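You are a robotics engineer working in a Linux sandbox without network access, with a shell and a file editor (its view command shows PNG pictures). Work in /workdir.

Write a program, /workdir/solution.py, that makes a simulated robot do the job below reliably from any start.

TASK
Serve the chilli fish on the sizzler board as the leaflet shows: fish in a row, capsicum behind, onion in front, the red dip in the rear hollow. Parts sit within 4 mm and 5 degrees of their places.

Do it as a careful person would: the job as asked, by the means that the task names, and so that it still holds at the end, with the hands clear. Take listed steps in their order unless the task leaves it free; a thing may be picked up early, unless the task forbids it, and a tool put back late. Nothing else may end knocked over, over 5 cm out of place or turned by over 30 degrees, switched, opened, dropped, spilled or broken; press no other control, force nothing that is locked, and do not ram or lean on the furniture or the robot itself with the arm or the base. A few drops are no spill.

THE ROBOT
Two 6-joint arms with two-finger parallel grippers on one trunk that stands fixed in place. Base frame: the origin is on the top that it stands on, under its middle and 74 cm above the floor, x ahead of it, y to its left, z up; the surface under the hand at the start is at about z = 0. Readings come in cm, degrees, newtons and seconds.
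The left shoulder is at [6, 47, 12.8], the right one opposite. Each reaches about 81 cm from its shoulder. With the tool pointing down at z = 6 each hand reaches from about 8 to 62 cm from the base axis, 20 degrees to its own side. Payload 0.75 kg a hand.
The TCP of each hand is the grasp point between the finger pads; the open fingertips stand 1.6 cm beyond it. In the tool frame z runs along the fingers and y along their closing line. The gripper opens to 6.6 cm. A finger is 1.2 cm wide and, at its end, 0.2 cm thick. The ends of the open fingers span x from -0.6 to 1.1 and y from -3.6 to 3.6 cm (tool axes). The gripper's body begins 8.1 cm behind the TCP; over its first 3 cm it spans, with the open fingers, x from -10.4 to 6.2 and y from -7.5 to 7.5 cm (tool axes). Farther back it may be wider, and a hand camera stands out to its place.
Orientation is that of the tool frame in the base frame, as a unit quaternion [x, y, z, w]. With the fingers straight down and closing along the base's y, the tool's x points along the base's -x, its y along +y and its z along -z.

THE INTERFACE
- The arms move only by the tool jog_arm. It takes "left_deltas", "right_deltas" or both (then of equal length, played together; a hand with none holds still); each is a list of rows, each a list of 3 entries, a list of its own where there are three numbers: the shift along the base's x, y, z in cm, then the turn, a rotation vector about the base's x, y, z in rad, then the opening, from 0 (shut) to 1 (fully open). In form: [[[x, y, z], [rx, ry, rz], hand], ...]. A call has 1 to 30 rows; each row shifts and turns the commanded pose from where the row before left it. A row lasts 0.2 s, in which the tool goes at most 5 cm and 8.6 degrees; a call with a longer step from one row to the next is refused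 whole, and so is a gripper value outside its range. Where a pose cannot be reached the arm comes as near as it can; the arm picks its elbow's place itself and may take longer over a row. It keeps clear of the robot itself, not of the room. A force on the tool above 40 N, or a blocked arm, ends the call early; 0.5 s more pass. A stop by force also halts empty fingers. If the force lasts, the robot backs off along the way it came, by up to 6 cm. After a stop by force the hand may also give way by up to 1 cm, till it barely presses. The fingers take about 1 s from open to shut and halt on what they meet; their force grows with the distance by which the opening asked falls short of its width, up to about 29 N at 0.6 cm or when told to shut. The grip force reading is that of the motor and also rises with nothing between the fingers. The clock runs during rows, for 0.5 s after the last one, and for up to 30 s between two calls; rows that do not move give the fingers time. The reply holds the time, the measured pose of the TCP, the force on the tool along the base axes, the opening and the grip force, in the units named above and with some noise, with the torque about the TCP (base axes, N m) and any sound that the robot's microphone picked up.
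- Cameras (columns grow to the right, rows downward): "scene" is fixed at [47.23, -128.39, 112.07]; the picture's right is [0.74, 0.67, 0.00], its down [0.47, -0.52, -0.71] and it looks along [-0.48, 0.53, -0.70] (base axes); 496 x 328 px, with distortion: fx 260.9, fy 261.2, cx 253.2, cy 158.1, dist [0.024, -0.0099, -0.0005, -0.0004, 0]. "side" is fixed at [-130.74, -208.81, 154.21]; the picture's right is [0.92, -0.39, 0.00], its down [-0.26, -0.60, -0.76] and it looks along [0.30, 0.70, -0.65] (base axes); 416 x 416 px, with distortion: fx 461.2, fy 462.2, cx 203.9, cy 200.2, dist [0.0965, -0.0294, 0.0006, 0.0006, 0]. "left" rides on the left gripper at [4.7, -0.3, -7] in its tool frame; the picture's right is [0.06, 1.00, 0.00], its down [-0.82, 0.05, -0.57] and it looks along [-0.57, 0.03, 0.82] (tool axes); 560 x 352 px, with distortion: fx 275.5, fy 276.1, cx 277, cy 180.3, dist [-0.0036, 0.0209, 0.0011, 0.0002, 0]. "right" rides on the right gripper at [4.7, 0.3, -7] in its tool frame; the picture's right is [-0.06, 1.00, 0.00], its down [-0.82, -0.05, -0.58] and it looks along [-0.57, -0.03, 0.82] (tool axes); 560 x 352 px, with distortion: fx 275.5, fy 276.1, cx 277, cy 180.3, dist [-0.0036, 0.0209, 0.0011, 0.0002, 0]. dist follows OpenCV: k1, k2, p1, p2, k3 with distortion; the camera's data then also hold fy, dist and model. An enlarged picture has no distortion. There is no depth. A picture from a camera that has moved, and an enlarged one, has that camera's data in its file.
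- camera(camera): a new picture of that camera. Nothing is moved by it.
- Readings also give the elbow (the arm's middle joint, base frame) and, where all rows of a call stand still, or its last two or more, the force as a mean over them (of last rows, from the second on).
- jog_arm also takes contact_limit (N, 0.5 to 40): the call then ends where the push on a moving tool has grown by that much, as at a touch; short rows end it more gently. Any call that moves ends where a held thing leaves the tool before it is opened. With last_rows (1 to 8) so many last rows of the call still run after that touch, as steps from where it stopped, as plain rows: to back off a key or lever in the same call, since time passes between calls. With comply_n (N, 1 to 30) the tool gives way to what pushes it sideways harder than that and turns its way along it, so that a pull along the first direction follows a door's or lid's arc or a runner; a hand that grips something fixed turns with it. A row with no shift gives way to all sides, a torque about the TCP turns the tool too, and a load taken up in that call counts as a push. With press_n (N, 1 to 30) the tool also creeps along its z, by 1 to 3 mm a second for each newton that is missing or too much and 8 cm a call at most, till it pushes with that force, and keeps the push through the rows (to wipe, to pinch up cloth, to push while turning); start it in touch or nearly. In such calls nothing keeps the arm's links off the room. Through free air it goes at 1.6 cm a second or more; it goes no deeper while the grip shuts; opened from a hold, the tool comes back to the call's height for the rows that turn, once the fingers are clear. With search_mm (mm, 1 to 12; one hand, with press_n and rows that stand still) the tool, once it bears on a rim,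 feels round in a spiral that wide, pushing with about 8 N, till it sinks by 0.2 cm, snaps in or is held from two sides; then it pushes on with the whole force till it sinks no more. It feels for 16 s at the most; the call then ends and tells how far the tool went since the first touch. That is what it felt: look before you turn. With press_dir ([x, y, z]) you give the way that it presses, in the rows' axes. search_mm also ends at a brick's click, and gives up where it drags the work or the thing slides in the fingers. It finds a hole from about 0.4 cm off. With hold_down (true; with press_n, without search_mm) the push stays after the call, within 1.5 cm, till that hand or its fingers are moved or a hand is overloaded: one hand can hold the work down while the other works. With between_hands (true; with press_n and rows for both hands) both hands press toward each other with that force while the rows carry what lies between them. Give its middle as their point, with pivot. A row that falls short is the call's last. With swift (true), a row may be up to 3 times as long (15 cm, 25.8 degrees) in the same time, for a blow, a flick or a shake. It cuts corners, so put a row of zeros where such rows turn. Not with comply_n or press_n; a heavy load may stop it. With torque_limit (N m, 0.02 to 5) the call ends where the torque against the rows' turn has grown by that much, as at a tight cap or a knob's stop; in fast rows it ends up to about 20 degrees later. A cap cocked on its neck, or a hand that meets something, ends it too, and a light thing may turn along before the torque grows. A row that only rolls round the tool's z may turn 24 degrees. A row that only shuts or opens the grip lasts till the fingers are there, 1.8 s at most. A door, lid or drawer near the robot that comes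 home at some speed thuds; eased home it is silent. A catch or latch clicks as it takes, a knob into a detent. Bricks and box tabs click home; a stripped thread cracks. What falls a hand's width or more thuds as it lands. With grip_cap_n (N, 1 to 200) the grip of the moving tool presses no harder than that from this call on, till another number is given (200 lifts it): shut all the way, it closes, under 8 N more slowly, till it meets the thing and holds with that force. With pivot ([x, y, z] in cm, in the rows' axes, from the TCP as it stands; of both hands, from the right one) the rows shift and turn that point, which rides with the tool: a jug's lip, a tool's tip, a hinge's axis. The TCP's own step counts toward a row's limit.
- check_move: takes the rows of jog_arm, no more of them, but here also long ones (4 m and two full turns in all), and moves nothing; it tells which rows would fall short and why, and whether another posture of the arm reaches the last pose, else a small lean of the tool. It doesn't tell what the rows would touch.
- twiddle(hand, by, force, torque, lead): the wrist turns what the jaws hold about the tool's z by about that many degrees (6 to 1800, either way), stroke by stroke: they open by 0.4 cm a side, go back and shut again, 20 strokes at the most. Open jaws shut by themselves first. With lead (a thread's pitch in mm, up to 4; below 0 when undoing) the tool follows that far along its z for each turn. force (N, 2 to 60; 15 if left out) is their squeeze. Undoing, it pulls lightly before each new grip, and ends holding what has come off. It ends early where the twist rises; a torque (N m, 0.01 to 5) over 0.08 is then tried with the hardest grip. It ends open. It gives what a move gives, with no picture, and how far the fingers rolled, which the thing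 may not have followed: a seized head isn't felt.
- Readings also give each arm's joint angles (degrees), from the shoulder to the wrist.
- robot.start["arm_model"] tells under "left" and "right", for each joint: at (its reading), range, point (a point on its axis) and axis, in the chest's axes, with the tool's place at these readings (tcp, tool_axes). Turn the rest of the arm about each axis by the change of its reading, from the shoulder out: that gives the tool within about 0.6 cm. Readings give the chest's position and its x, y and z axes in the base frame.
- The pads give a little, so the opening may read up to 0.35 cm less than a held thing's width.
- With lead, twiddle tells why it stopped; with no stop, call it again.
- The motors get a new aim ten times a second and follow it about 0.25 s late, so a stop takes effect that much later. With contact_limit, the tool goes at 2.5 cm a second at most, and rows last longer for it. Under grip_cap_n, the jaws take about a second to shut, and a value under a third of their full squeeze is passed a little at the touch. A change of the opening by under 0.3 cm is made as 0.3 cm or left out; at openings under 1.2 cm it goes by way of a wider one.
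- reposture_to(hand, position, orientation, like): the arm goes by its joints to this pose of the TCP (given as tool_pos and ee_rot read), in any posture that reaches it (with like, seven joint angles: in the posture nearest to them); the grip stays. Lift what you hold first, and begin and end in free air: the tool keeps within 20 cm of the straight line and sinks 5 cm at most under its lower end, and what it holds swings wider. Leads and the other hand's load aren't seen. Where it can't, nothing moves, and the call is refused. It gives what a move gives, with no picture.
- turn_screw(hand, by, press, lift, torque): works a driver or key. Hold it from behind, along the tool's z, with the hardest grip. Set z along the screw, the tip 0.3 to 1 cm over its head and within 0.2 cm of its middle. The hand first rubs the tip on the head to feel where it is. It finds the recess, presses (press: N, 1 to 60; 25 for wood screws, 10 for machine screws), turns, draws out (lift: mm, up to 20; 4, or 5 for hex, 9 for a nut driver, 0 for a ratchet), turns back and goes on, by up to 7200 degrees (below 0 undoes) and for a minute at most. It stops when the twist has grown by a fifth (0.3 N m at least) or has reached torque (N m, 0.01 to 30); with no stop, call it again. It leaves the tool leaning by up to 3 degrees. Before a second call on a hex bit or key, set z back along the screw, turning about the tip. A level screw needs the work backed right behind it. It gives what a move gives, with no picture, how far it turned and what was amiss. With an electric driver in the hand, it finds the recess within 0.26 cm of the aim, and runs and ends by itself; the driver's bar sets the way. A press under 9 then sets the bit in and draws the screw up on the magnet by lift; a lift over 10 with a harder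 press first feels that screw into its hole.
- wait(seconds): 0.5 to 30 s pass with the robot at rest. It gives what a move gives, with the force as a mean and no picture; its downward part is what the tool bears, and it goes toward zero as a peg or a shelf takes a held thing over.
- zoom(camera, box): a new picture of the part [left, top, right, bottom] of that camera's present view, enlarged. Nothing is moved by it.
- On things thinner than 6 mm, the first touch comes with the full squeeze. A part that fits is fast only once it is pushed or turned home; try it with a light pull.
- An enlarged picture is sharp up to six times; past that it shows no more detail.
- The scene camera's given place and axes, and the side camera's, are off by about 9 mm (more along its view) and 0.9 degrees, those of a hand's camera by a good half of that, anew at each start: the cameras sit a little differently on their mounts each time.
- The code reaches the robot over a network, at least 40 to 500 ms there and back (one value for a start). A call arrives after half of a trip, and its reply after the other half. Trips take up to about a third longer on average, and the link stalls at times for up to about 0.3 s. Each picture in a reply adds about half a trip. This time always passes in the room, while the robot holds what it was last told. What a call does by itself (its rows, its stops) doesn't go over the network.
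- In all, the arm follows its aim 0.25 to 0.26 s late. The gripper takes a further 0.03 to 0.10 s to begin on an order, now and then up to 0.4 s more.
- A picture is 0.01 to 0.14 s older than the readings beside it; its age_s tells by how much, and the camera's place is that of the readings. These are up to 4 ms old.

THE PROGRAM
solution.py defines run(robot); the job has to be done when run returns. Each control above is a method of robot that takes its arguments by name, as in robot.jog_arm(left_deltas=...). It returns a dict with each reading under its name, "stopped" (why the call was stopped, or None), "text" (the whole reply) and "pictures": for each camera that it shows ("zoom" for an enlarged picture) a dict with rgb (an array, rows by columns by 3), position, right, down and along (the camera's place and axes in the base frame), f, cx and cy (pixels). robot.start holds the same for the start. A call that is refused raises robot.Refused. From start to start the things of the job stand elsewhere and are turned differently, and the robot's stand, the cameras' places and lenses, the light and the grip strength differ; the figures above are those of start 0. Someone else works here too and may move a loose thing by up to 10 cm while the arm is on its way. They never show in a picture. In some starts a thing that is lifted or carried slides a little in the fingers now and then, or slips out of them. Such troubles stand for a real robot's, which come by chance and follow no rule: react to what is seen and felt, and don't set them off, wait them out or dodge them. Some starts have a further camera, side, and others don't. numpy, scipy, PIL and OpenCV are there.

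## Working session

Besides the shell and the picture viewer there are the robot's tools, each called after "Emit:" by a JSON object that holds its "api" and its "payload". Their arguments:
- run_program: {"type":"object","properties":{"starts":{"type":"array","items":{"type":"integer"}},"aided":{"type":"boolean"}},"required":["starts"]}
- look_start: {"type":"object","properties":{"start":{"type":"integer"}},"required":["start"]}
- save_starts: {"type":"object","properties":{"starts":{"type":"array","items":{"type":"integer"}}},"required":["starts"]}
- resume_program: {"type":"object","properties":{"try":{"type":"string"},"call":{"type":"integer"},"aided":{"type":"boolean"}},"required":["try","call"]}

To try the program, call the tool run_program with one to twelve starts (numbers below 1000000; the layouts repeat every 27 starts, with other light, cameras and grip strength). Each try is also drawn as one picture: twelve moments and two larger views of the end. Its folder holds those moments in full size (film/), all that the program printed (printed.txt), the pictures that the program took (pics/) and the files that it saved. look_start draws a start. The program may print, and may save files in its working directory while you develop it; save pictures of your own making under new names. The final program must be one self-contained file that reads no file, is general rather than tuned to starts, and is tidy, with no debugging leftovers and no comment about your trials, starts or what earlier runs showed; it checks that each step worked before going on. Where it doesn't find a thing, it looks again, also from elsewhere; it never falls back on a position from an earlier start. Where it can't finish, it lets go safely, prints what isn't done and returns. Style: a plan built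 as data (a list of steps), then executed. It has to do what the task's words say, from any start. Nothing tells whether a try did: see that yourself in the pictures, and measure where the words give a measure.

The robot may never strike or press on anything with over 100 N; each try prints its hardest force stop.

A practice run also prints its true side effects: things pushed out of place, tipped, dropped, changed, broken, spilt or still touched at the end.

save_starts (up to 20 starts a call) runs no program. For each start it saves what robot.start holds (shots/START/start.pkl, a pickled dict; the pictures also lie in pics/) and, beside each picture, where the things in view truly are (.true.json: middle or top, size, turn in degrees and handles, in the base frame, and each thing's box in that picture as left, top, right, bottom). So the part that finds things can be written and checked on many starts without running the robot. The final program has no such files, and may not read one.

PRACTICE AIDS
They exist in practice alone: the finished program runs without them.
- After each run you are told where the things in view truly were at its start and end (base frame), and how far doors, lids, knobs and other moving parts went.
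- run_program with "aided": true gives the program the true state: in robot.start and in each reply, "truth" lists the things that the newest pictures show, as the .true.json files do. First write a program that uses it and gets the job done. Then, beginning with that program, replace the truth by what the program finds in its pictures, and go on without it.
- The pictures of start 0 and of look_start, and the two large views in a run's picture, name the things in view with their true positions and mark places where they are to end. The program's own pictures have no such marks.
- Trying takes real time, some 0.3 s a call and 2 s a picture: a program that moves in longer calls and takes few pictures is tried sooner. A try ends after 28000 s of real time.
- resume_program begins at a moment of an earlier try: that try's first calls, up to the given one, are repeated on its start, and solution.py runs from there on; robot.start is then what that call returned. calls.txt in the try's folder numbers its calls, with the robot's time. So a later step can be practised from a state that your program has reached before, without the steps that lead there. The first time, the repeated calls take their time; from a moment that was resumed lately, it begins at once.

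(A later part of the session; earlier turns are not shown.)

```bash
cd /workdir; cat dev/replay.py dev/show.py dev/d12.py dev/c8.py; ls runs; cat runs/014_start25/notes.txt | head -c 6000; ls runs/014_start25
```

```text
"""replays a run's log through its own solution.py; hook(ns) may patch; stops at call index stop"""
import sys,glob,pickle,os,copy,cv2,numpy as np
sys.path.insert(0,'/workdir/dev')
from an import load
class Stop(BaseException): pass
class Replay:
    class Refused(Exception): pass
    def __init__(s,log,stop): s.L=log;s.i=0;s.stop=stop;s.start=s.out(0)
    def out(s,i):
        o=dict(s.L[i]['out']);o['pictures']={k:dict(p,rgb=cv2.imread(p['file'])[...,::-1].copy()) for k,p in o['pictures'].items()};return o
    def __getattr__(s,n):
        def g(**kw):
            s.i+=1
            if s.i>=min(s.stop,len(s.L)): raise Stop()
            assert s.L[s.i]['call']==n,(s.i,n,s.L[s.i]['call'])
            return s.out(s.i)
        return g
def replay(suffix,stop=10**9,hook=None):
    run=os.path.abspath(sorted(glob.glob('/workdir/runs/*'+suffix))[-1]);log=load(run);ns={}
    exec(compile(open(run+'/solution.py').read(),'sol','exec'),ns)
    os.makedirs('/tmp/replay',exist_ok=True);os.chdir('/tmp/replay');open('notes.txt','w')
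    R=Replay(log,stop)
    if hook: hook(ns,R)
    try: ns['run'](R)
    except Stop: pass
    os.chdir('/workdir');return ns,R
from lib import *
def views_of(run):
    log=load(run);arms=mkarms(log);F=pickle.load(open(run+'/fits.pkl','rb'));return log,arms,F
def view_at(log,arms,f):
    e=log[f['i']];a=arms[e['kw']['camera']];a.mount=f['mount'];v=mkview(e,arms);v.frame=f['frame'];v.tool=f['tool']
    for h in f['others']: pass
    return v
def overlay(log,arms,F,i,k=1,col=None):
    fs=[f for f in F if f['i']==i];v=view_at(log,arms,fs[0])
    im=img(v) if col is None else cv2.cvtColor(np.uint8(np.clip(v.colour(col),0,1)*255),cv2.COLOR_GRAY2BGR)
    im=cv2.resize(im,None,fx=k,fy=k,interpolation=cv2.INTER_CUBIC)
    for f in fs:
        v.frame=f['frame'];sh=KINDS[f['kind']].shape;fr=f['found'][0];P,N=sh.outline(v,fr)
        mask=np.zeros(v.hidden.shape,np.uint8)
        for h in f['others']: cv2.fillConvexPoly(mask,np.int32(np.clip(h,-2000,2000)),1)
        m=match_outline(sh,v,fr,4,np.maximum(v.hidden,cv2.dilate(mask,np.ones((5,5),np.uint8))))
        dots(im,v.project(place(fr,P)),(255,80,0),k);dots(im,m.pixels,(0,255,0),k)
    cv2.putText(im,str(i),(5,18),0,.6,(255,255,255),2);return im
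if __name__=='__main__':
    run=sorted(glob.glob('runs/*'+sys.argv[1]))[-1];log,arms,F=views_of(run)
    I=[int(x) for x in sys.argv[2:]];grid([overlay(log,arms,F,i) for i in I],2 if len(I)>1 else 1)
from show import *
import lib
def refit(run,kind,variants,standing=True,brief=False):
    log,arms,F=views_of(run);res={k:[] for k in variants};sh=KINDS[kind].shape
    for f in F:
        if f['kind']!=kind or (f['sigma'][3]==.01)!=standing or f['reach']<.5: continue
        v=view_at(log,arms,f)
        for h in f['others']: m=np.zeros(v.hidden.shape,np.uint8);cv2.fillConvexPoly(m,np.int32(np.clip(h,-2000,2000)),1);v.hidden=np.maximum(v.hidden,cv2.dilate(m,np.ones((5,5),np.uint8)))
        s='%d '%f['i']
        for k,(fn,fr) in variants.items():
            v.maps={sh.colour:np.float32(fn(v))};sh.fringe=fr;r=fit(sh,[v],f['guess'],f['sigma'],f['reach'],(),f['pivot'])
            o=offset(f['found'][0],r.frame);s+='| %.2f %s %.1f '%(r.share,o[:3],np.degrees(o[5]));res[k].append(r.share)
        if not brief: print(s)
    print({k:round(np.mean(x),2) for k,x in res.items()})
if __name__=='__main__':
    gr=lambda v:np.log(v.rgb[...,1]+8)-np.log(v.rgb[...,0]+8)
    np.set_printoptions(precision=2)
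    refit('runs/014_start25','capsicum',{'old':(COLOURS['green'],-.95),'a':(lambda v:closed(ramp(gr(v),0.05,.6)),-.5),'b':(lambda v:closed(ramp(gr(v),0.1,.45)),-0.2)})
    log,arms,F=views_of('runs/014_start25');I=[]
    for i in (832,836,953,969):
        v=view_at(log,arms,[f for f in F if f['i']==i][0]);I+=[np.uint8(255*x[50:250,180:400]) for x in (ramp(-v.pink,0,1.5),ramp(gr(v),0,1))]
    grid(I,4,sc=1.4)
from lib import *
import lib
from b2 import things
log=load('runs/013_start7');arms=list(mkarms(log).values())
def scene_of(n):
    S=Scene.__new__(Scene);S.things=[];T=things(n)
    for k in KINDS.values():
        for t in T:
            if k.name in t['name']: S.things.append(Thing(k,tpose(t,True)))
    D=S.one('dish');S.things.append(Thing(KINDS['tray'],D.frame@flat(0,-3.7,-.4,-90)))
    S.fixtures=[S.leaflet_levels()];return S
if __name__=='__main__':
  for n in map(int,sys.argv[1:]):
    S=scene_of(n);done=[];s='';t0=time.time()
    for st in PLAN:
        b=S.one(st.on);G=Station(b,b.frame@st.seat,0.)
        L=[t for t in S.all(st.what) if t not in done]
        if not L: s+=' |none';continue
        t=min(L,key=lambda t:first_leg(S,arms,t,G,[]).cost) if len(L)>1 else L[0]
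        s+=' |'+st.what[:3]
        for k in range(4):
            g=first_leg(S,arms,t,G,[])
            if np.isinf(g.cost): s+=' FAIL';break
            if k==0: s+='%.0f'%g.cost
            s+=' %s%d%s'%(g.arm.side[0],round(tilt_of(g.grip.tool@pose(rotation=DOWN))),'' if g.end.bearer is b and apart(g.end.frame,G.frame)<.1 else '>'+g.end.bearer.kind.name[0])
            t.frame=g.end.frame
            if apart(t.frame,G.frame)<.1: break
        t.frame=G.frame;done.append(t)
    print(n,'%.0fs'%(time.time()-t0),s,flush=True)
002_start1
004_start0
005_start0
006_start25
007_start25
008_start1
008_start18
008_start7
008_start8
009_start25
010_start25
011_start25
012_start25
013_start16
013_start18
013_start21
013_start24
013_start26
013_start7
013_start8
013_start9
014_start25
mount left 1.00
mount right 1.00
board [35.61 16.79] -88.97 [0.99 0.99 1.01 0.96 0.97 0.77 1.02 1.   0.   0.62 0.   0.   1.   1.   0.95 0.99 0.84 0.99 1.01 0.97 1.   0.77 0.72 1.   1.01] [ 0.8  -0.19  0.19 -0.55 -0.86 -0.86] [-1.15 -0.11 -0.16  1.76  2.48  0.77]
find board 0.62 [35.2 16.8] 0.86
find board 0.30 [42.4  9.6] 0.39
find tray 0.77 [37.6 51.2] 0.76
find tray 0.57 [ 37.2 -16. ] 0.67
find tray 0.31 [36.4 25.6] 0.07
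find tray 0.49 [ 40.4 -19.2] 0.46
find tray 0.36 [34. 54.] 0.48
find tray 0.32 [38.8 22.4] 0.05
find dish 0.92 [37.6 54.8] 0.96
find chilli dip 0.78 [47.2 42.8] 0.81
find soy dip 0.75 [38.  43.2] 0.65
find capsicum 0.73 [46. -8.] 0.82
find capsicum 0.62 [ 45.6 -29.2] 0.79
find capsicum 0.32 [ 29.6 -63.2] 0.00
find onion 0.94 [ 47.2 -14.8] 0.79
find onion 0.82 [ 40.4 -16.8] 0.74
find onion 0.32 [ 29.6 -63.2] 0.00
find fish 0.90 [26.4 -8.4] 0.75
find fish 0.90 [ 34.  -15.2] 0.74
find fish 0.90 [ 26.8 -14.8] 0.71
find fish 0.88 [ 26.8 -24.4] 0.92
find fish 0.87 [39.2 -9.6] 0.88
find fish 0.32 [ 30.4 -64. ] 0.00
find lime 0.94 [28.8 43.2] 0.87
find lime 0.45 [29.2 56.4] 0.16
find spoon 0.88 [ 36.4 -23.6] 0.87
find spoon 0.55 [16.  47.2] 0.63
survey, missing []
   align tray 0.99 99 [-0.09  0.01  0.02  0.02  0.17 -0.29]
   watch dish 0.99 86 [37.51 54.5   0.4 ] -0.6 -0.01 TRUE-est [ 0.4   0.04 -0.  ] yaw -0.4 tilt 0 pic 57
CHECK dish 0 33.19 88.4 t=92
LEG left [0.   6.75 1.3 ] 0.70 tip 0.59 lean 18 cost 6.2 [37.51 54.5 ] -> [38.16 21.32  1.4 ] -89
   align tray 0.89 58 [ 0.1   0.09  0.   -0.27 -0.18 -0.14]
   watch dish 0.99 53 [37.49 54.3   0.4 ] -0.7 0.01 TRUE-est [ 0.42  0.23 -0.  ] yaw -0.3 tilt 0 pic 59
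   align tray 0.93 36 [-0.08 -0.05 -0.03 -0.07  0.1  -0.03]
   watch dish 0.98 42 [37.52 54.33  0.4 ] -0.5 0.01 TRUE-est [ 0.38  0.21 -0.  ] yaw -0.6 tilt 0 pic 63
   align tray 0.94 19 [-0.   -0.02 -0.    0.    0.   -0.05]
   watch dish 0.96 39 [37.58 54.33  0.4 ] -0.6 0.04 TRUE-est [ 0.33  0.21 -0.  ] yaw -0.5 tilt 0 pic 66
  at Room(opening=0.7, keep=0.35, cost=0.0) [0.06 0.16 0.13 0.   0.   0.  ] [-3.  -3.5  1.8]
  shut 0.38 0.70 26.50
   feel 3 1.00 29 [ 0.   -0.11  0.03 16.67 -1.    0.45] tilt 16.6 gap 0.53 TRUE-est [ 0.32  0.19 -0.05] yaw -1.2 tilt 16 pic 70
   align board 0.90 41 [ 0.21 -0.07  0.09  0.01  0.22 -0.03]
   feel 1 1.00 27 [-0.01  0.   -0.    0.07 -0.78 -0.07] tilt 17.7 gap 0.56 TRUE-est [ 0.35 -0.07  0.02] yaw -0.4 tilt 18 pic 73
  put over [-0.05 -0.48 -4.79  0.53 -0.06 -0.44] 4.01
   align board 0.85 38 [-0.02 -0.08  0.03  0.03 -0.08  0.04]
   feel 1 1.00 27 [-0.    0.   -0.    0.07 -0.06 -0.1 ] tilt 17.7 gap 0.56 TRUE-est [ 0.36 -0.18  0.05] yaw -0.4 tilt 18 pic 75
  put near [-0.04 -0.08 -4.83  0.37 -0.14  0.55] 4.01
   align board 0.85 35 [-0.01 -0.01  0.01  0.01  0.01  0.14]
   feel 1 1.00 27 [-0.    0.   -0.   -0.   -0.02 -0.  ] tilt 17.6 gap 0.56 TRUE-est [ 0.26 -0.23  0.02] yaw 0.1 tilt 18 pic 79
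  put down [ 0.05 -0.05 -4.77 -0.22 -0.14 -0.03] 4.02
  set [ 0.15 -0.15 -0.63 -0.23 -0.47 -0.05] [0.7 0.5 0.1]
   align board 0.94 81 [-0.1  -0.27 -0.   -0.11 -0.22 -0.29]
   watch dish 0.99 62 [38.34 21.93  1.4 ] -88.9 -0.03 TRUE-est [ 0.07 -0.61  0.1 ] yaw -0.1 tilt 0 pic 84
CHECK dish 1 0.64 0.1 t=134
LEG left [0.   6.75 1.3 ] 0.70 tip 0.59 lean 18 cost 6.2 [38.34 21.93] -> [38.16 21.32  1.4 ] -89
   align board 0.85 66 [ 0.06  0.03  0.02  0.36  0.1  -0.6 ]
   watch dish 0.99 37 [38.16 21.78  1.4 ] -88.4 -0.02 TRUE-est [ 0.26 -0.45  0.1 ] yaw -0.7 tilt 0 pic 86
   align board 0.75 31 [-0.02 -0.    0.    0.01  0.02  0.05]
   watch dish 1.02 30 [38.15 21.77  1.4 ] -88.5 -0.01 TRUE-est [ 0.26 -0.45  0.1 ] yaw -0.6 tilt 0 pic 90
   align board 0.72 21 [ 0.02  0.   -0.    0.02 -0.    0.84]
   watch dish 1.02 25 [38.16 21.73  1.4 ] -89.0 0.05 TRUE-est [ 0.26 -0.41  0.1 ] yaw -0.0 tilt 0 pic 93
  at Room(opening=0.45, keep=0.2, cost=0.6) [-0.1  -0.07 -0.28  0.    0.01  0.  ] [-3.   2.7  3.1]
  shut 0.38 0.70 27.50
   feel 2 0.99 30 [ -0.09  -0.     0.02  -1.03 -12.7    0.37] tilt 12.5 gap 0.49 TRUE-est [ 0.24 -0.52 -0.  ] yaw -0.2 tilt 13 pic 98
   align board 0.81 28 [ 0.03  0.    0.02 -0.09  0.1  -0.1 ]
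   feel 1 0.96 28 [-0.01  0.    0.    0.09 -0.11 -0.13] tilt 12.8 gap 0.49 TRUE-est [ 0.24 -0.49  0.05] yaw -0.9 tilt 13 pic 101
  put over [ 0.07 -0.01 -4.11 -0.07  0.1   0.06] 2.93
   align board 0.81 29 [-0.04 -0.   -0.01 -0.03 -0.04 -0.1 ]
   feel 1 1.00 28 [-0.    0.    0.    0.02 -0.04 -0.04] tilt 12.8 gap 0.49 TRUE-est [ 0.29 -0.47 -0.02] yaw -0.9 tilt 13 pic 103
  put near [ 0.03  0.   -4.08 -0.1   0.06 -0.01] 2.93
   align board 0.81 27 [ 0.05  0.   -0.01 -0.01 -0.05  0.04]
   feel 1 1.00 28 [-0.   -0.   -0.   -0.01 -0.13  0.  ] tilt 12.5 gap 0.49 TRUE-est [ 0.33 -0.49  0.07] yaw -0.9 tilt 13 pic 107
  put down [ 0.04  0.   -3.69 -0.02 -0.24  0.09] 2.96
  set [ 0.14 -0.03 -0.78  0.29  0.09  0.01] [2.4 0.2 0.6]
   align board 0.96 81 [-0.14 -0.15 -0.02  0.03 -0.15 -0.23]
   watch dish 0.99 62 [38.28 21.67  1.4 ] -89.1 -0.02 TRUE-est [ 0.03 -0.74  0.1 ] yaw -0.9 tilt 0 pic 112
CHECK dish 2 0.37 0.1 t=173
LEG left [0.   6.75 1.3 ] 0.70 tip 0.59 lean 18 cost 6.2 [38.28 21.67] -> [38.16 21.32  1.4 ] -89
   align board 0.86 66 [ 0.06  0.05  0.01  0.26  0.12 -0.51]
   watch dish 0.99 34 [38.1  21.49  1.4 ] -89.2 0.03 TRUE-est [ 0.21 -0.57  0.1 ] yaw -0.8 tilt 0 pic 114
   align board 0.73 28 [ 0.04  0.    0.01 -0.02  0.02  0.21]
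   watch dish 0.98 31 [38.12 21.45  1.4 ] -88.9 0.04 TRUE-est [ 0.19 -0.52  0.1 ] yaw -1.1 tilt 0 pic 118
   align board 0.66 18 [-0.03 -0.    0.    0.02  0.    0.69]
   watch dish 0.97 23 [38.15 21.5   1.4 ] -89.5 0.03 TRUE-est [ 0.16 -0.57  0.1 ] yaw -0.5 tilt 0 pic 121
  at Room(opening=0.45, keep=0.2, cost=0.6) [-0.09 -0.   -0.16 -0.    0.    0.  ] [ 3.9 -0.7 16.2]
  shut 0.38 0.70 26.50
   feel 2 0.99 30 [ -0.05  -0.01   0.01  -0.98 -13.32   0.49] tilt 13.1 gap 0.49 TRUE-est [ 0.22 -0.6   0.04] yaw -0.2 tilt 13 pic 126
   align board 0.87 39 [-0.02  0.06 -0.04 -0.09 -0.03 -0.27]
   feel 1 0.99 30 [-0.   -0.   -0.   -0.calls.txt
film
film.png
fits.pkl
log.pkl
notes.txt
pics
printed.txt
solution.py
```

```bash
cd /workdir; cat dev/lib.py dev/an.py | head -90; grep -E '^(CHECK|LEG|TROUBLE|GO)' runs/014_start25/notes.txt | cut -c1-150
```

```text
import glob,pickle,json,sys,time
for f in sorted(glob.glob('/workdir/src/[1-8]*.py')): exec(compile(open(f).read(),f,'exec'))
np.set_printoptions(precision=2,suppress=True,linewidth=170)
from an import load
class Fake:
    def __init__(s,start): s.start=start
def rgb(p): return dict(p,rgb=cv2.imread(p['file'])[...,::-1].copy())
def mkview(e,arms,h=None):
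    h=h or e['kw']['camera'];a=arms[h];a.read(e.get('state',e['out']));P=e['out']['pictures'];v=View(rgb(P.get('zoom') or P[h]),a);v.file=(P.get('zoom') or P[h])['file'];v.tag=e['tag'];return v
def mkarms(log):
    r=Fake(log[0]['out']);return {h:Arm(r,h) for h in('left','right')}
def img(v,gamma=.8): return (255*(np.clip(v.rgb[...,::-1],0,255)/255)**gamma).astype(np.uint8).copy()
def grid(ims,cols,out='pics/m.png',sc=1):
    h=max(i.shape[0] for i in ims);w=max(i.shape[1] for i in ims);M=np.zeros(((len(ims)+cols-1)//cols*h,cols*w,3),np.uint8)
    for k,i in enumerate(ims): M[k//cols*h:k//cols*h+i.shape[0],k%cols*w:k%cols*w+i.shape[1]]=i if i.ndim==3 else i[...,None]
    cv2.imwrite(out,cv2.resize(M,None,fx=sc,fy=sc,interpolation=cv2.INTER_AREA))
def dots(im,uv,c=(0,255,0),k=1):
    for p in uv:
        if abs(p).max()<5000: cv2.circle(im,(int(round((p[0]+.5)*k-.5)),int(round((p[1]+.5)*k-.5))),1 if k>1 else 0,c,-1)
def recal(run):
    """arms calibrated offline + all views (cached calibration)"""
    import os
    log=load(run);arms=mkarms(log)
    E=[e for e in log[1:] if e['call'] in('camera','zoom') and e['kw']['camera'] in arms]
    V=[mkview(e,arms) for e in E]
    f=run+'/cal.pkl'
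    if not os.path.exists(f):
        C=[v for v in V if v.tag in('survey','calib',None)]
        for a in arms.values(): calibrate_mount(a,[v for v in C if v.arm is a][:6])
        for v in C: v.update()
        b,sc=Overhead(C,'wood',2).find(36.6,22,range(-120,-59,3),1)[0]
        b,sh=calibrate_joints(C,b)
        pickle.dump(({h:(a.mount,a.bias) for h,a in arms.items()},b),open(f,'wb'))
    c,b=pickle.load(open(f,'rb'))
    for h,a in arms.items(): a.mount,a.bias=c[h]
    for v,e in zip(V,E): v.update();v.e=e
    return log,arms,V,b
def topview(v,frame,hx,hy,z,s=30,gamma=.7):
    x,y=np.meshgrid(np.arange(-hx,hx,1/s),-np.arange(-hy,hy,1/s))
    P=place(frame,np.stack([x,y,0*x+z],-1));uv=v.project(P).astype(np.float32)
    return cv2.remap(img(v,gamma),uv[...,0],uv[...,1],cv2.INTER_CUBIC)
def tpose(t,foot=False): return flat(*t['centre'][:2],t['foot_top_z'][0] if foot else t['centre'][2],t['yaw'])
def plot(x,Y,w=1300,h=230,lim=None):
    Y=np.array(Y,float).reshape(len(x),-1);im=np.full((h,w,3),255,np.uint8);lo,hi=lim or (Y.min()-1e-3,Y.max()+1e-3);x=np.array(x,float)
    X=40+(x-x.min())/(np.ptp(x)+1e-9)*(w-50);f=lambda y:h-15-(y-lo)/(hi-lo)*(h-25)
    st=10**np.floor(np.log10((hi-lo)/2.5));st*=1 if (hi-lo)/st<12 else 2
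    for t in np.arange(np.ceil(lo/st),hi/st)*st: cv2.line(im,(40,int(f(t))),(w,int(f(t))),(220,220,220));cv2.putText(im,'%g'%round(t,3),(0,int(f(t))+4),0,.35,(0,0,0))
    for t in np.linspace(x.min(),x.max(),12): cv2.putText(im,'%.4g'%t,(int(30+(t-x.min())/(np.ptp(x)+1e-9)*(w-50)),h-2),0,.35,(0,0,0))
    for y,c in zip(Y.T,[(0,0,255),(0,150,0),(255,0,0),(0,150,200),(200,0,200),(0,0,0)]):
        for a,b in zip(X,f(y)): cv2.circle(im,(int(a),int(np.clip(b,-5,h+5))),2,c,-1)
    return im
import cv2,json,glob,pickle,numpy as np
from scipy.spatial.transform import Rotation as Rot
from scipy.ndimage import map_coordinates as mc, gaussian_filter as gf
from scipy.optimize import least_squares
np.set_printoptions(precision=3,suppress=True,linewidth=170)
def load(run):
    log=pickle.load(open(run+'/log.pkl','rb'))
    fs=[f for f in sorted(glob.glob(run+'/pics/*.png'),key=lambda f:int(f.split('/')[-1].split('_')[0])) if not f.split('/')[-1].startswith('000')]
    k=0;last=log[0]['out']
    for e in log[1:]:
        if 'left_tool_pos' in e['out']: last=e['out']
        e['state']=last
        for c,p in e['out']['pictures'].items():
            assert c in fs[k],(c,fs[k]);p['file']=fs[k];k+=1
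    for c,p in log[0]['out']['pictures'].items(): p['file']=run+f'/pics/000_{c}.png'
    return log
class Pic:
    def __init__(s,p):
        s.file=p['file'];im=cv2.imread(p['file'])[...,::-1].copy();s.f=p['f'];s.c=np.array([p['cx'],p['cy']])
        if 'dist' in p:
            K=np.array([[p['f'],0,p['cx']],[0,p['fy'],p['cy']],[0,0,1]]);K2=K.copy();K2[1,1]=p['f']
            m=cv2.initUndistortRectifyMap(K,np.array(p['dist'],float),None,K2,im.shape[1::-1],cv2.CV_32FC1)
            im=cv2.remap(im,*m,cv2.INTER_CUBIC,borderMode=cv2.BORDER_REPLICATE)
        s.rgb=im;s.R=Rot.from_matrix(np.array([p['right'],p['down'],p['along']]).T).as_matrix();s.p=np.array(p['position'],float)
        s.R0=s.R.copy();s.p0=s.p.copy()
    def proj(s,X,R=None,p=None):
        R=s.R if R is None else R;p=s.p if p is None else p
        c=(X-p)@R;return c[...,:2]/c[...,2:]*s.f+s.c
    def back(s,uv,z):
        uv=np.asarray(uv,float);d=np.concatenate([(uv-s.c)/s.f,np.ones(uv.shape[:-1]+(1,))],-1)@s.R.T
        return s.p+d*((z-s.p[2])/d[...,2])[...,None]
def rrect(a,b,r,step=0.4,c=(0,0)):
    P=[];N=[]
    for k,(sx,sy) in enumerate([(1,1),(-1,1),(-1,-1),(1,-1)]):
        for t in np.linspace(0,np.pi/2,8)[1:-1]+k*np.pi/2:
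            n=np.array([np.cos(t),np.sin(t)]);P.append(np.array([sx*(a-r),sy*(b-r)])+r*n);N.append(n)
        t=(k+1)*np.pi/2;n=np.round([np.cos(t),np.sin(t)]);s2=[(-1,1),(-1,-1),(1,-1),(1,1)][k]
        A=np.array([sx*(a-r),sy*(b-r)])+r*n;B=np.array([s2[0]*(a-r),s2[1]*(b-r)])+r*n
        m=int(np.linalg.norm(B-A)/step)
CHECK dish 0 33.19 88.4 t=92
LEG left [0.   6.75 1.3 ] 0.70 tip 0.59 lean 18 cost 6.2 [37.51 54.5 ] -> [38.16 21.32  1.4 ] -89
CHECK dish 1 0.64 0.1 t=134
LEG left [0.   6.75 1.3 ] 0.70 tip 0.59 lean 18 cost 6.2 [38.34 21.93] -> [38.16 21.32  1.4 ] -89
CHECK dish 2 0.37 0.1 t=173
LEG left [0.   6.75 1.3 ] 0.70 tip 0.59 lean 18 cost 6.2 [38.28 21.67] -> [38.16 21.32  1.4 ] -89
CHECK dish 3 0.36 0.4 t=211
LEG left [0.   6.75 1.3 ] 0.70 tip 0.59 lean 18 cost 6.2 [38.34 21.63] -> [38.16 21.32  1.4 ] -89
CHECK dish 4 0.56 0.4 t=251
LEG left [0.   6.75 1.3 ] 0.70 tip 0.59 lean 18 cost 6.2 [38.36 21.84] -> [38.16 21.32  1.4 ] -89
CHECK dish 5 0.56 0.4 t=286
LEG left [0.   6.75 1.3 ] 0.70 tip 0.59 lean 18 cost 6.2 [37.99 21.85] -> [38.16 21.32  1.4 ] -89
TROUBLE dish the fingers do not get down beside the dish
CHECK dish 0 0.15 0.2 t=356
CHECK fish 0 39.44 11.7 t=364
LEG left [0.  0.2 1.3] 4.55 tip 0.81 lean 19 cost 6.0 [26.52 -8.51] -> [37.69 29.32  1.85] 1
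CHECK fish 1 0.05 0.4 t=420
CHECK fish 0 41.67 14.6 t=429
LEG left [0.  0.2 1.3] 4.55 tip 0.90 lean 29 cost 7.6 [ 26.58 -14.92] -> [37.77 25.22  1.85] 1
CHECK fish 1 0.58 4.7 t=477
LEG left [0.  0.2 1.3] 4.55 tip 0.60 lean 0 cost 5.0 [37.66 25.79] -> [37.77 25.22  1.85] 1
CHECK fish 2 0.30 2.7 t=522
LEG left [0.  0.2 1.3] 4.55 tip 0.60 lean 0 cost 5.0 [37.68 24.93] -> [37.77 25.22  1.85] 1
CHECK fish 3 0.21 0.2 t=557
CHECK fish 0 30.84 91.3 t=566
LEG right [0.  0.2 1.3] 4.55 tip 0.60 lean 0 cost 11.0 [39.28 -9.68] -> [26.95 -8.23  0.4 ] 29
TROUBLE fish the right hand does not get where it should
CHECK fish 0 30.83 91.2 t=618
LEG right [0.  0.2 1.3] 4.55 tip 0.60 lean 0 cost 11.0 [39.19 -9.65] -> [26.83 -8.24  0.4 ] 29
CHECK fish 1 31.36 23.1 t=618
LEG left [0.  0.2 1.3] 4.55 tip 0.70 lean 10 cost 6.0 [26.67 -8.16] -> [37.84 21.14  1.85] 1
CHECK fish 2 0.50 5.4 t=736
LEG left [0.  0.2 1.3] 4.55 tip 0.60 lean 0 cost 5.0 [37.65 21.61] -> [37.84 21.14  1.85] 1
CHECK fish 3 0.18 2.9 t=780
CHECK fish 0 32.58 6.3 t=788
LEG right [0.  0.2 1.3] 4.55 tip 0.60 lean 0 cost 11.0 [ 33.8  -15.27] -> [26.83 -8.24  0.4 ] 29
CHECK fish 1 27.74 28.0 t=788
LEG left [0.  0.2 1.3] 4.55 tip 0.81 lean 19 cost 6.0 [26.91 -8.41] -> [37.93 17.05  1.85] 1
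CHECK fish 2 0.43 12.5 t=882
LEG left [0.  0.2 1.3] 4.55 tip 0.60 lean 0 cost 5.0 [37.94 17.47] -> [37.93 17.05  1.85] 1
CHECK fish 3 0.18 1.0 t=926
CHECK fish 0 38.82 64.5 t=931
LEG right [0.   0.08 1.3 ] 3.30 tip 0.60 lean 0 cost 11.2 [ 26.73 -24.19] -> [26.83 -8.24  0.4 ] 29
CHECK fish 1 24.36 30.0 t=931
LEG left [0.  0.2 1.3] 4.55 tip 0.81 lean 19 cost 6.0 [26.73 -8.64] -> [38.02 12.95  1.85] 1
CHECK fish 2 0.47 14.5 t=1027
LEG left [0.  0.2 1.3] 4.55 tip 0.60 lean 0 cost 5.0 [38.03 13.41] -> [38.02 12.95  1.85] 1
CHECK fish 3 0.02 3.7 t=1078
LEG left [0.  0.2 1.3] 4.55 tip 0.60 lean 0 cost 5.0 [38.03 12.97] -> [38.02 12.95  1.85] 1
CHECK fish 4 0.09 3.7 t=1115
LEG left [0.  0.2 1.3] 4.55 tip 0.60 lean 0 cost 5.0 [38.06 12.86] -> [38.02 12.95  1.85] 1
CHECK fish 5 0.22 4.1 t=1154
LEG left [0.  0.2 1.3] 4.55 tip 0.60 lean 0 cost 5.0 [38.13 12.75] -> [38.02 12.95  1.85] 1
CHECK fish 6 0.05 4.5 t=1189
LEG left [0.  0.2 1.3] 4.55 tip 0.60 lean 0 cost 5.0 [38.04 12.99] -> [38.02 12.95  1.85] 1
TROUBLE fish the fish does not stay in its place
CHECK fish 0 0.15 0.4 t=1278
CHECK capsicum 0 34.00 126.9 t=1283
LEG left [0.   0.25 0.8 ] 3.60 tip 0.65 lean 29 cost 10.5 [46.03 -8.  ] -> [41.84 25.75  1.85] -88
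TROUBLE capsicum the capsicum is not where it was
CHECK capsicum 0 33.69 127.2 t=1334
LEG right [0.  0.  1.4] 2.45 tip 0.71 lean 19 cost 11.2 [46.16 -7.67] -> [27.9   7.36  2.  ] 91
CHECK capsicum 1 23.40 177.8 t=1334
LEG left [0.   0.25 0.8 ] 3.60 tip 0.35 lean 0 cost 5.2 [27.82  7.01] -> [41.84 25.74  1.85] -88
TROUBLE capsicum the left hand does not get where it should
CHECK capsicum 0 23.18 178.2 t=1490
LEG left [0.   0.25 0.8 ] 3.60 tip 0.45 lean 10 cost 5.5 [27.78  7.3 ] -> [41.84 25.73  1.85] -88
CHECK capsicum 1 0.21 2.0 t=1528
LEG left [0.   0.25 0.8 ] 3.60 tip 0.35 lean 0 cost 5.2 [42.05 25.73] -> [41.84 25.73  1.85] -88
TROUBLE capsicum the left hand does not get where it should
```

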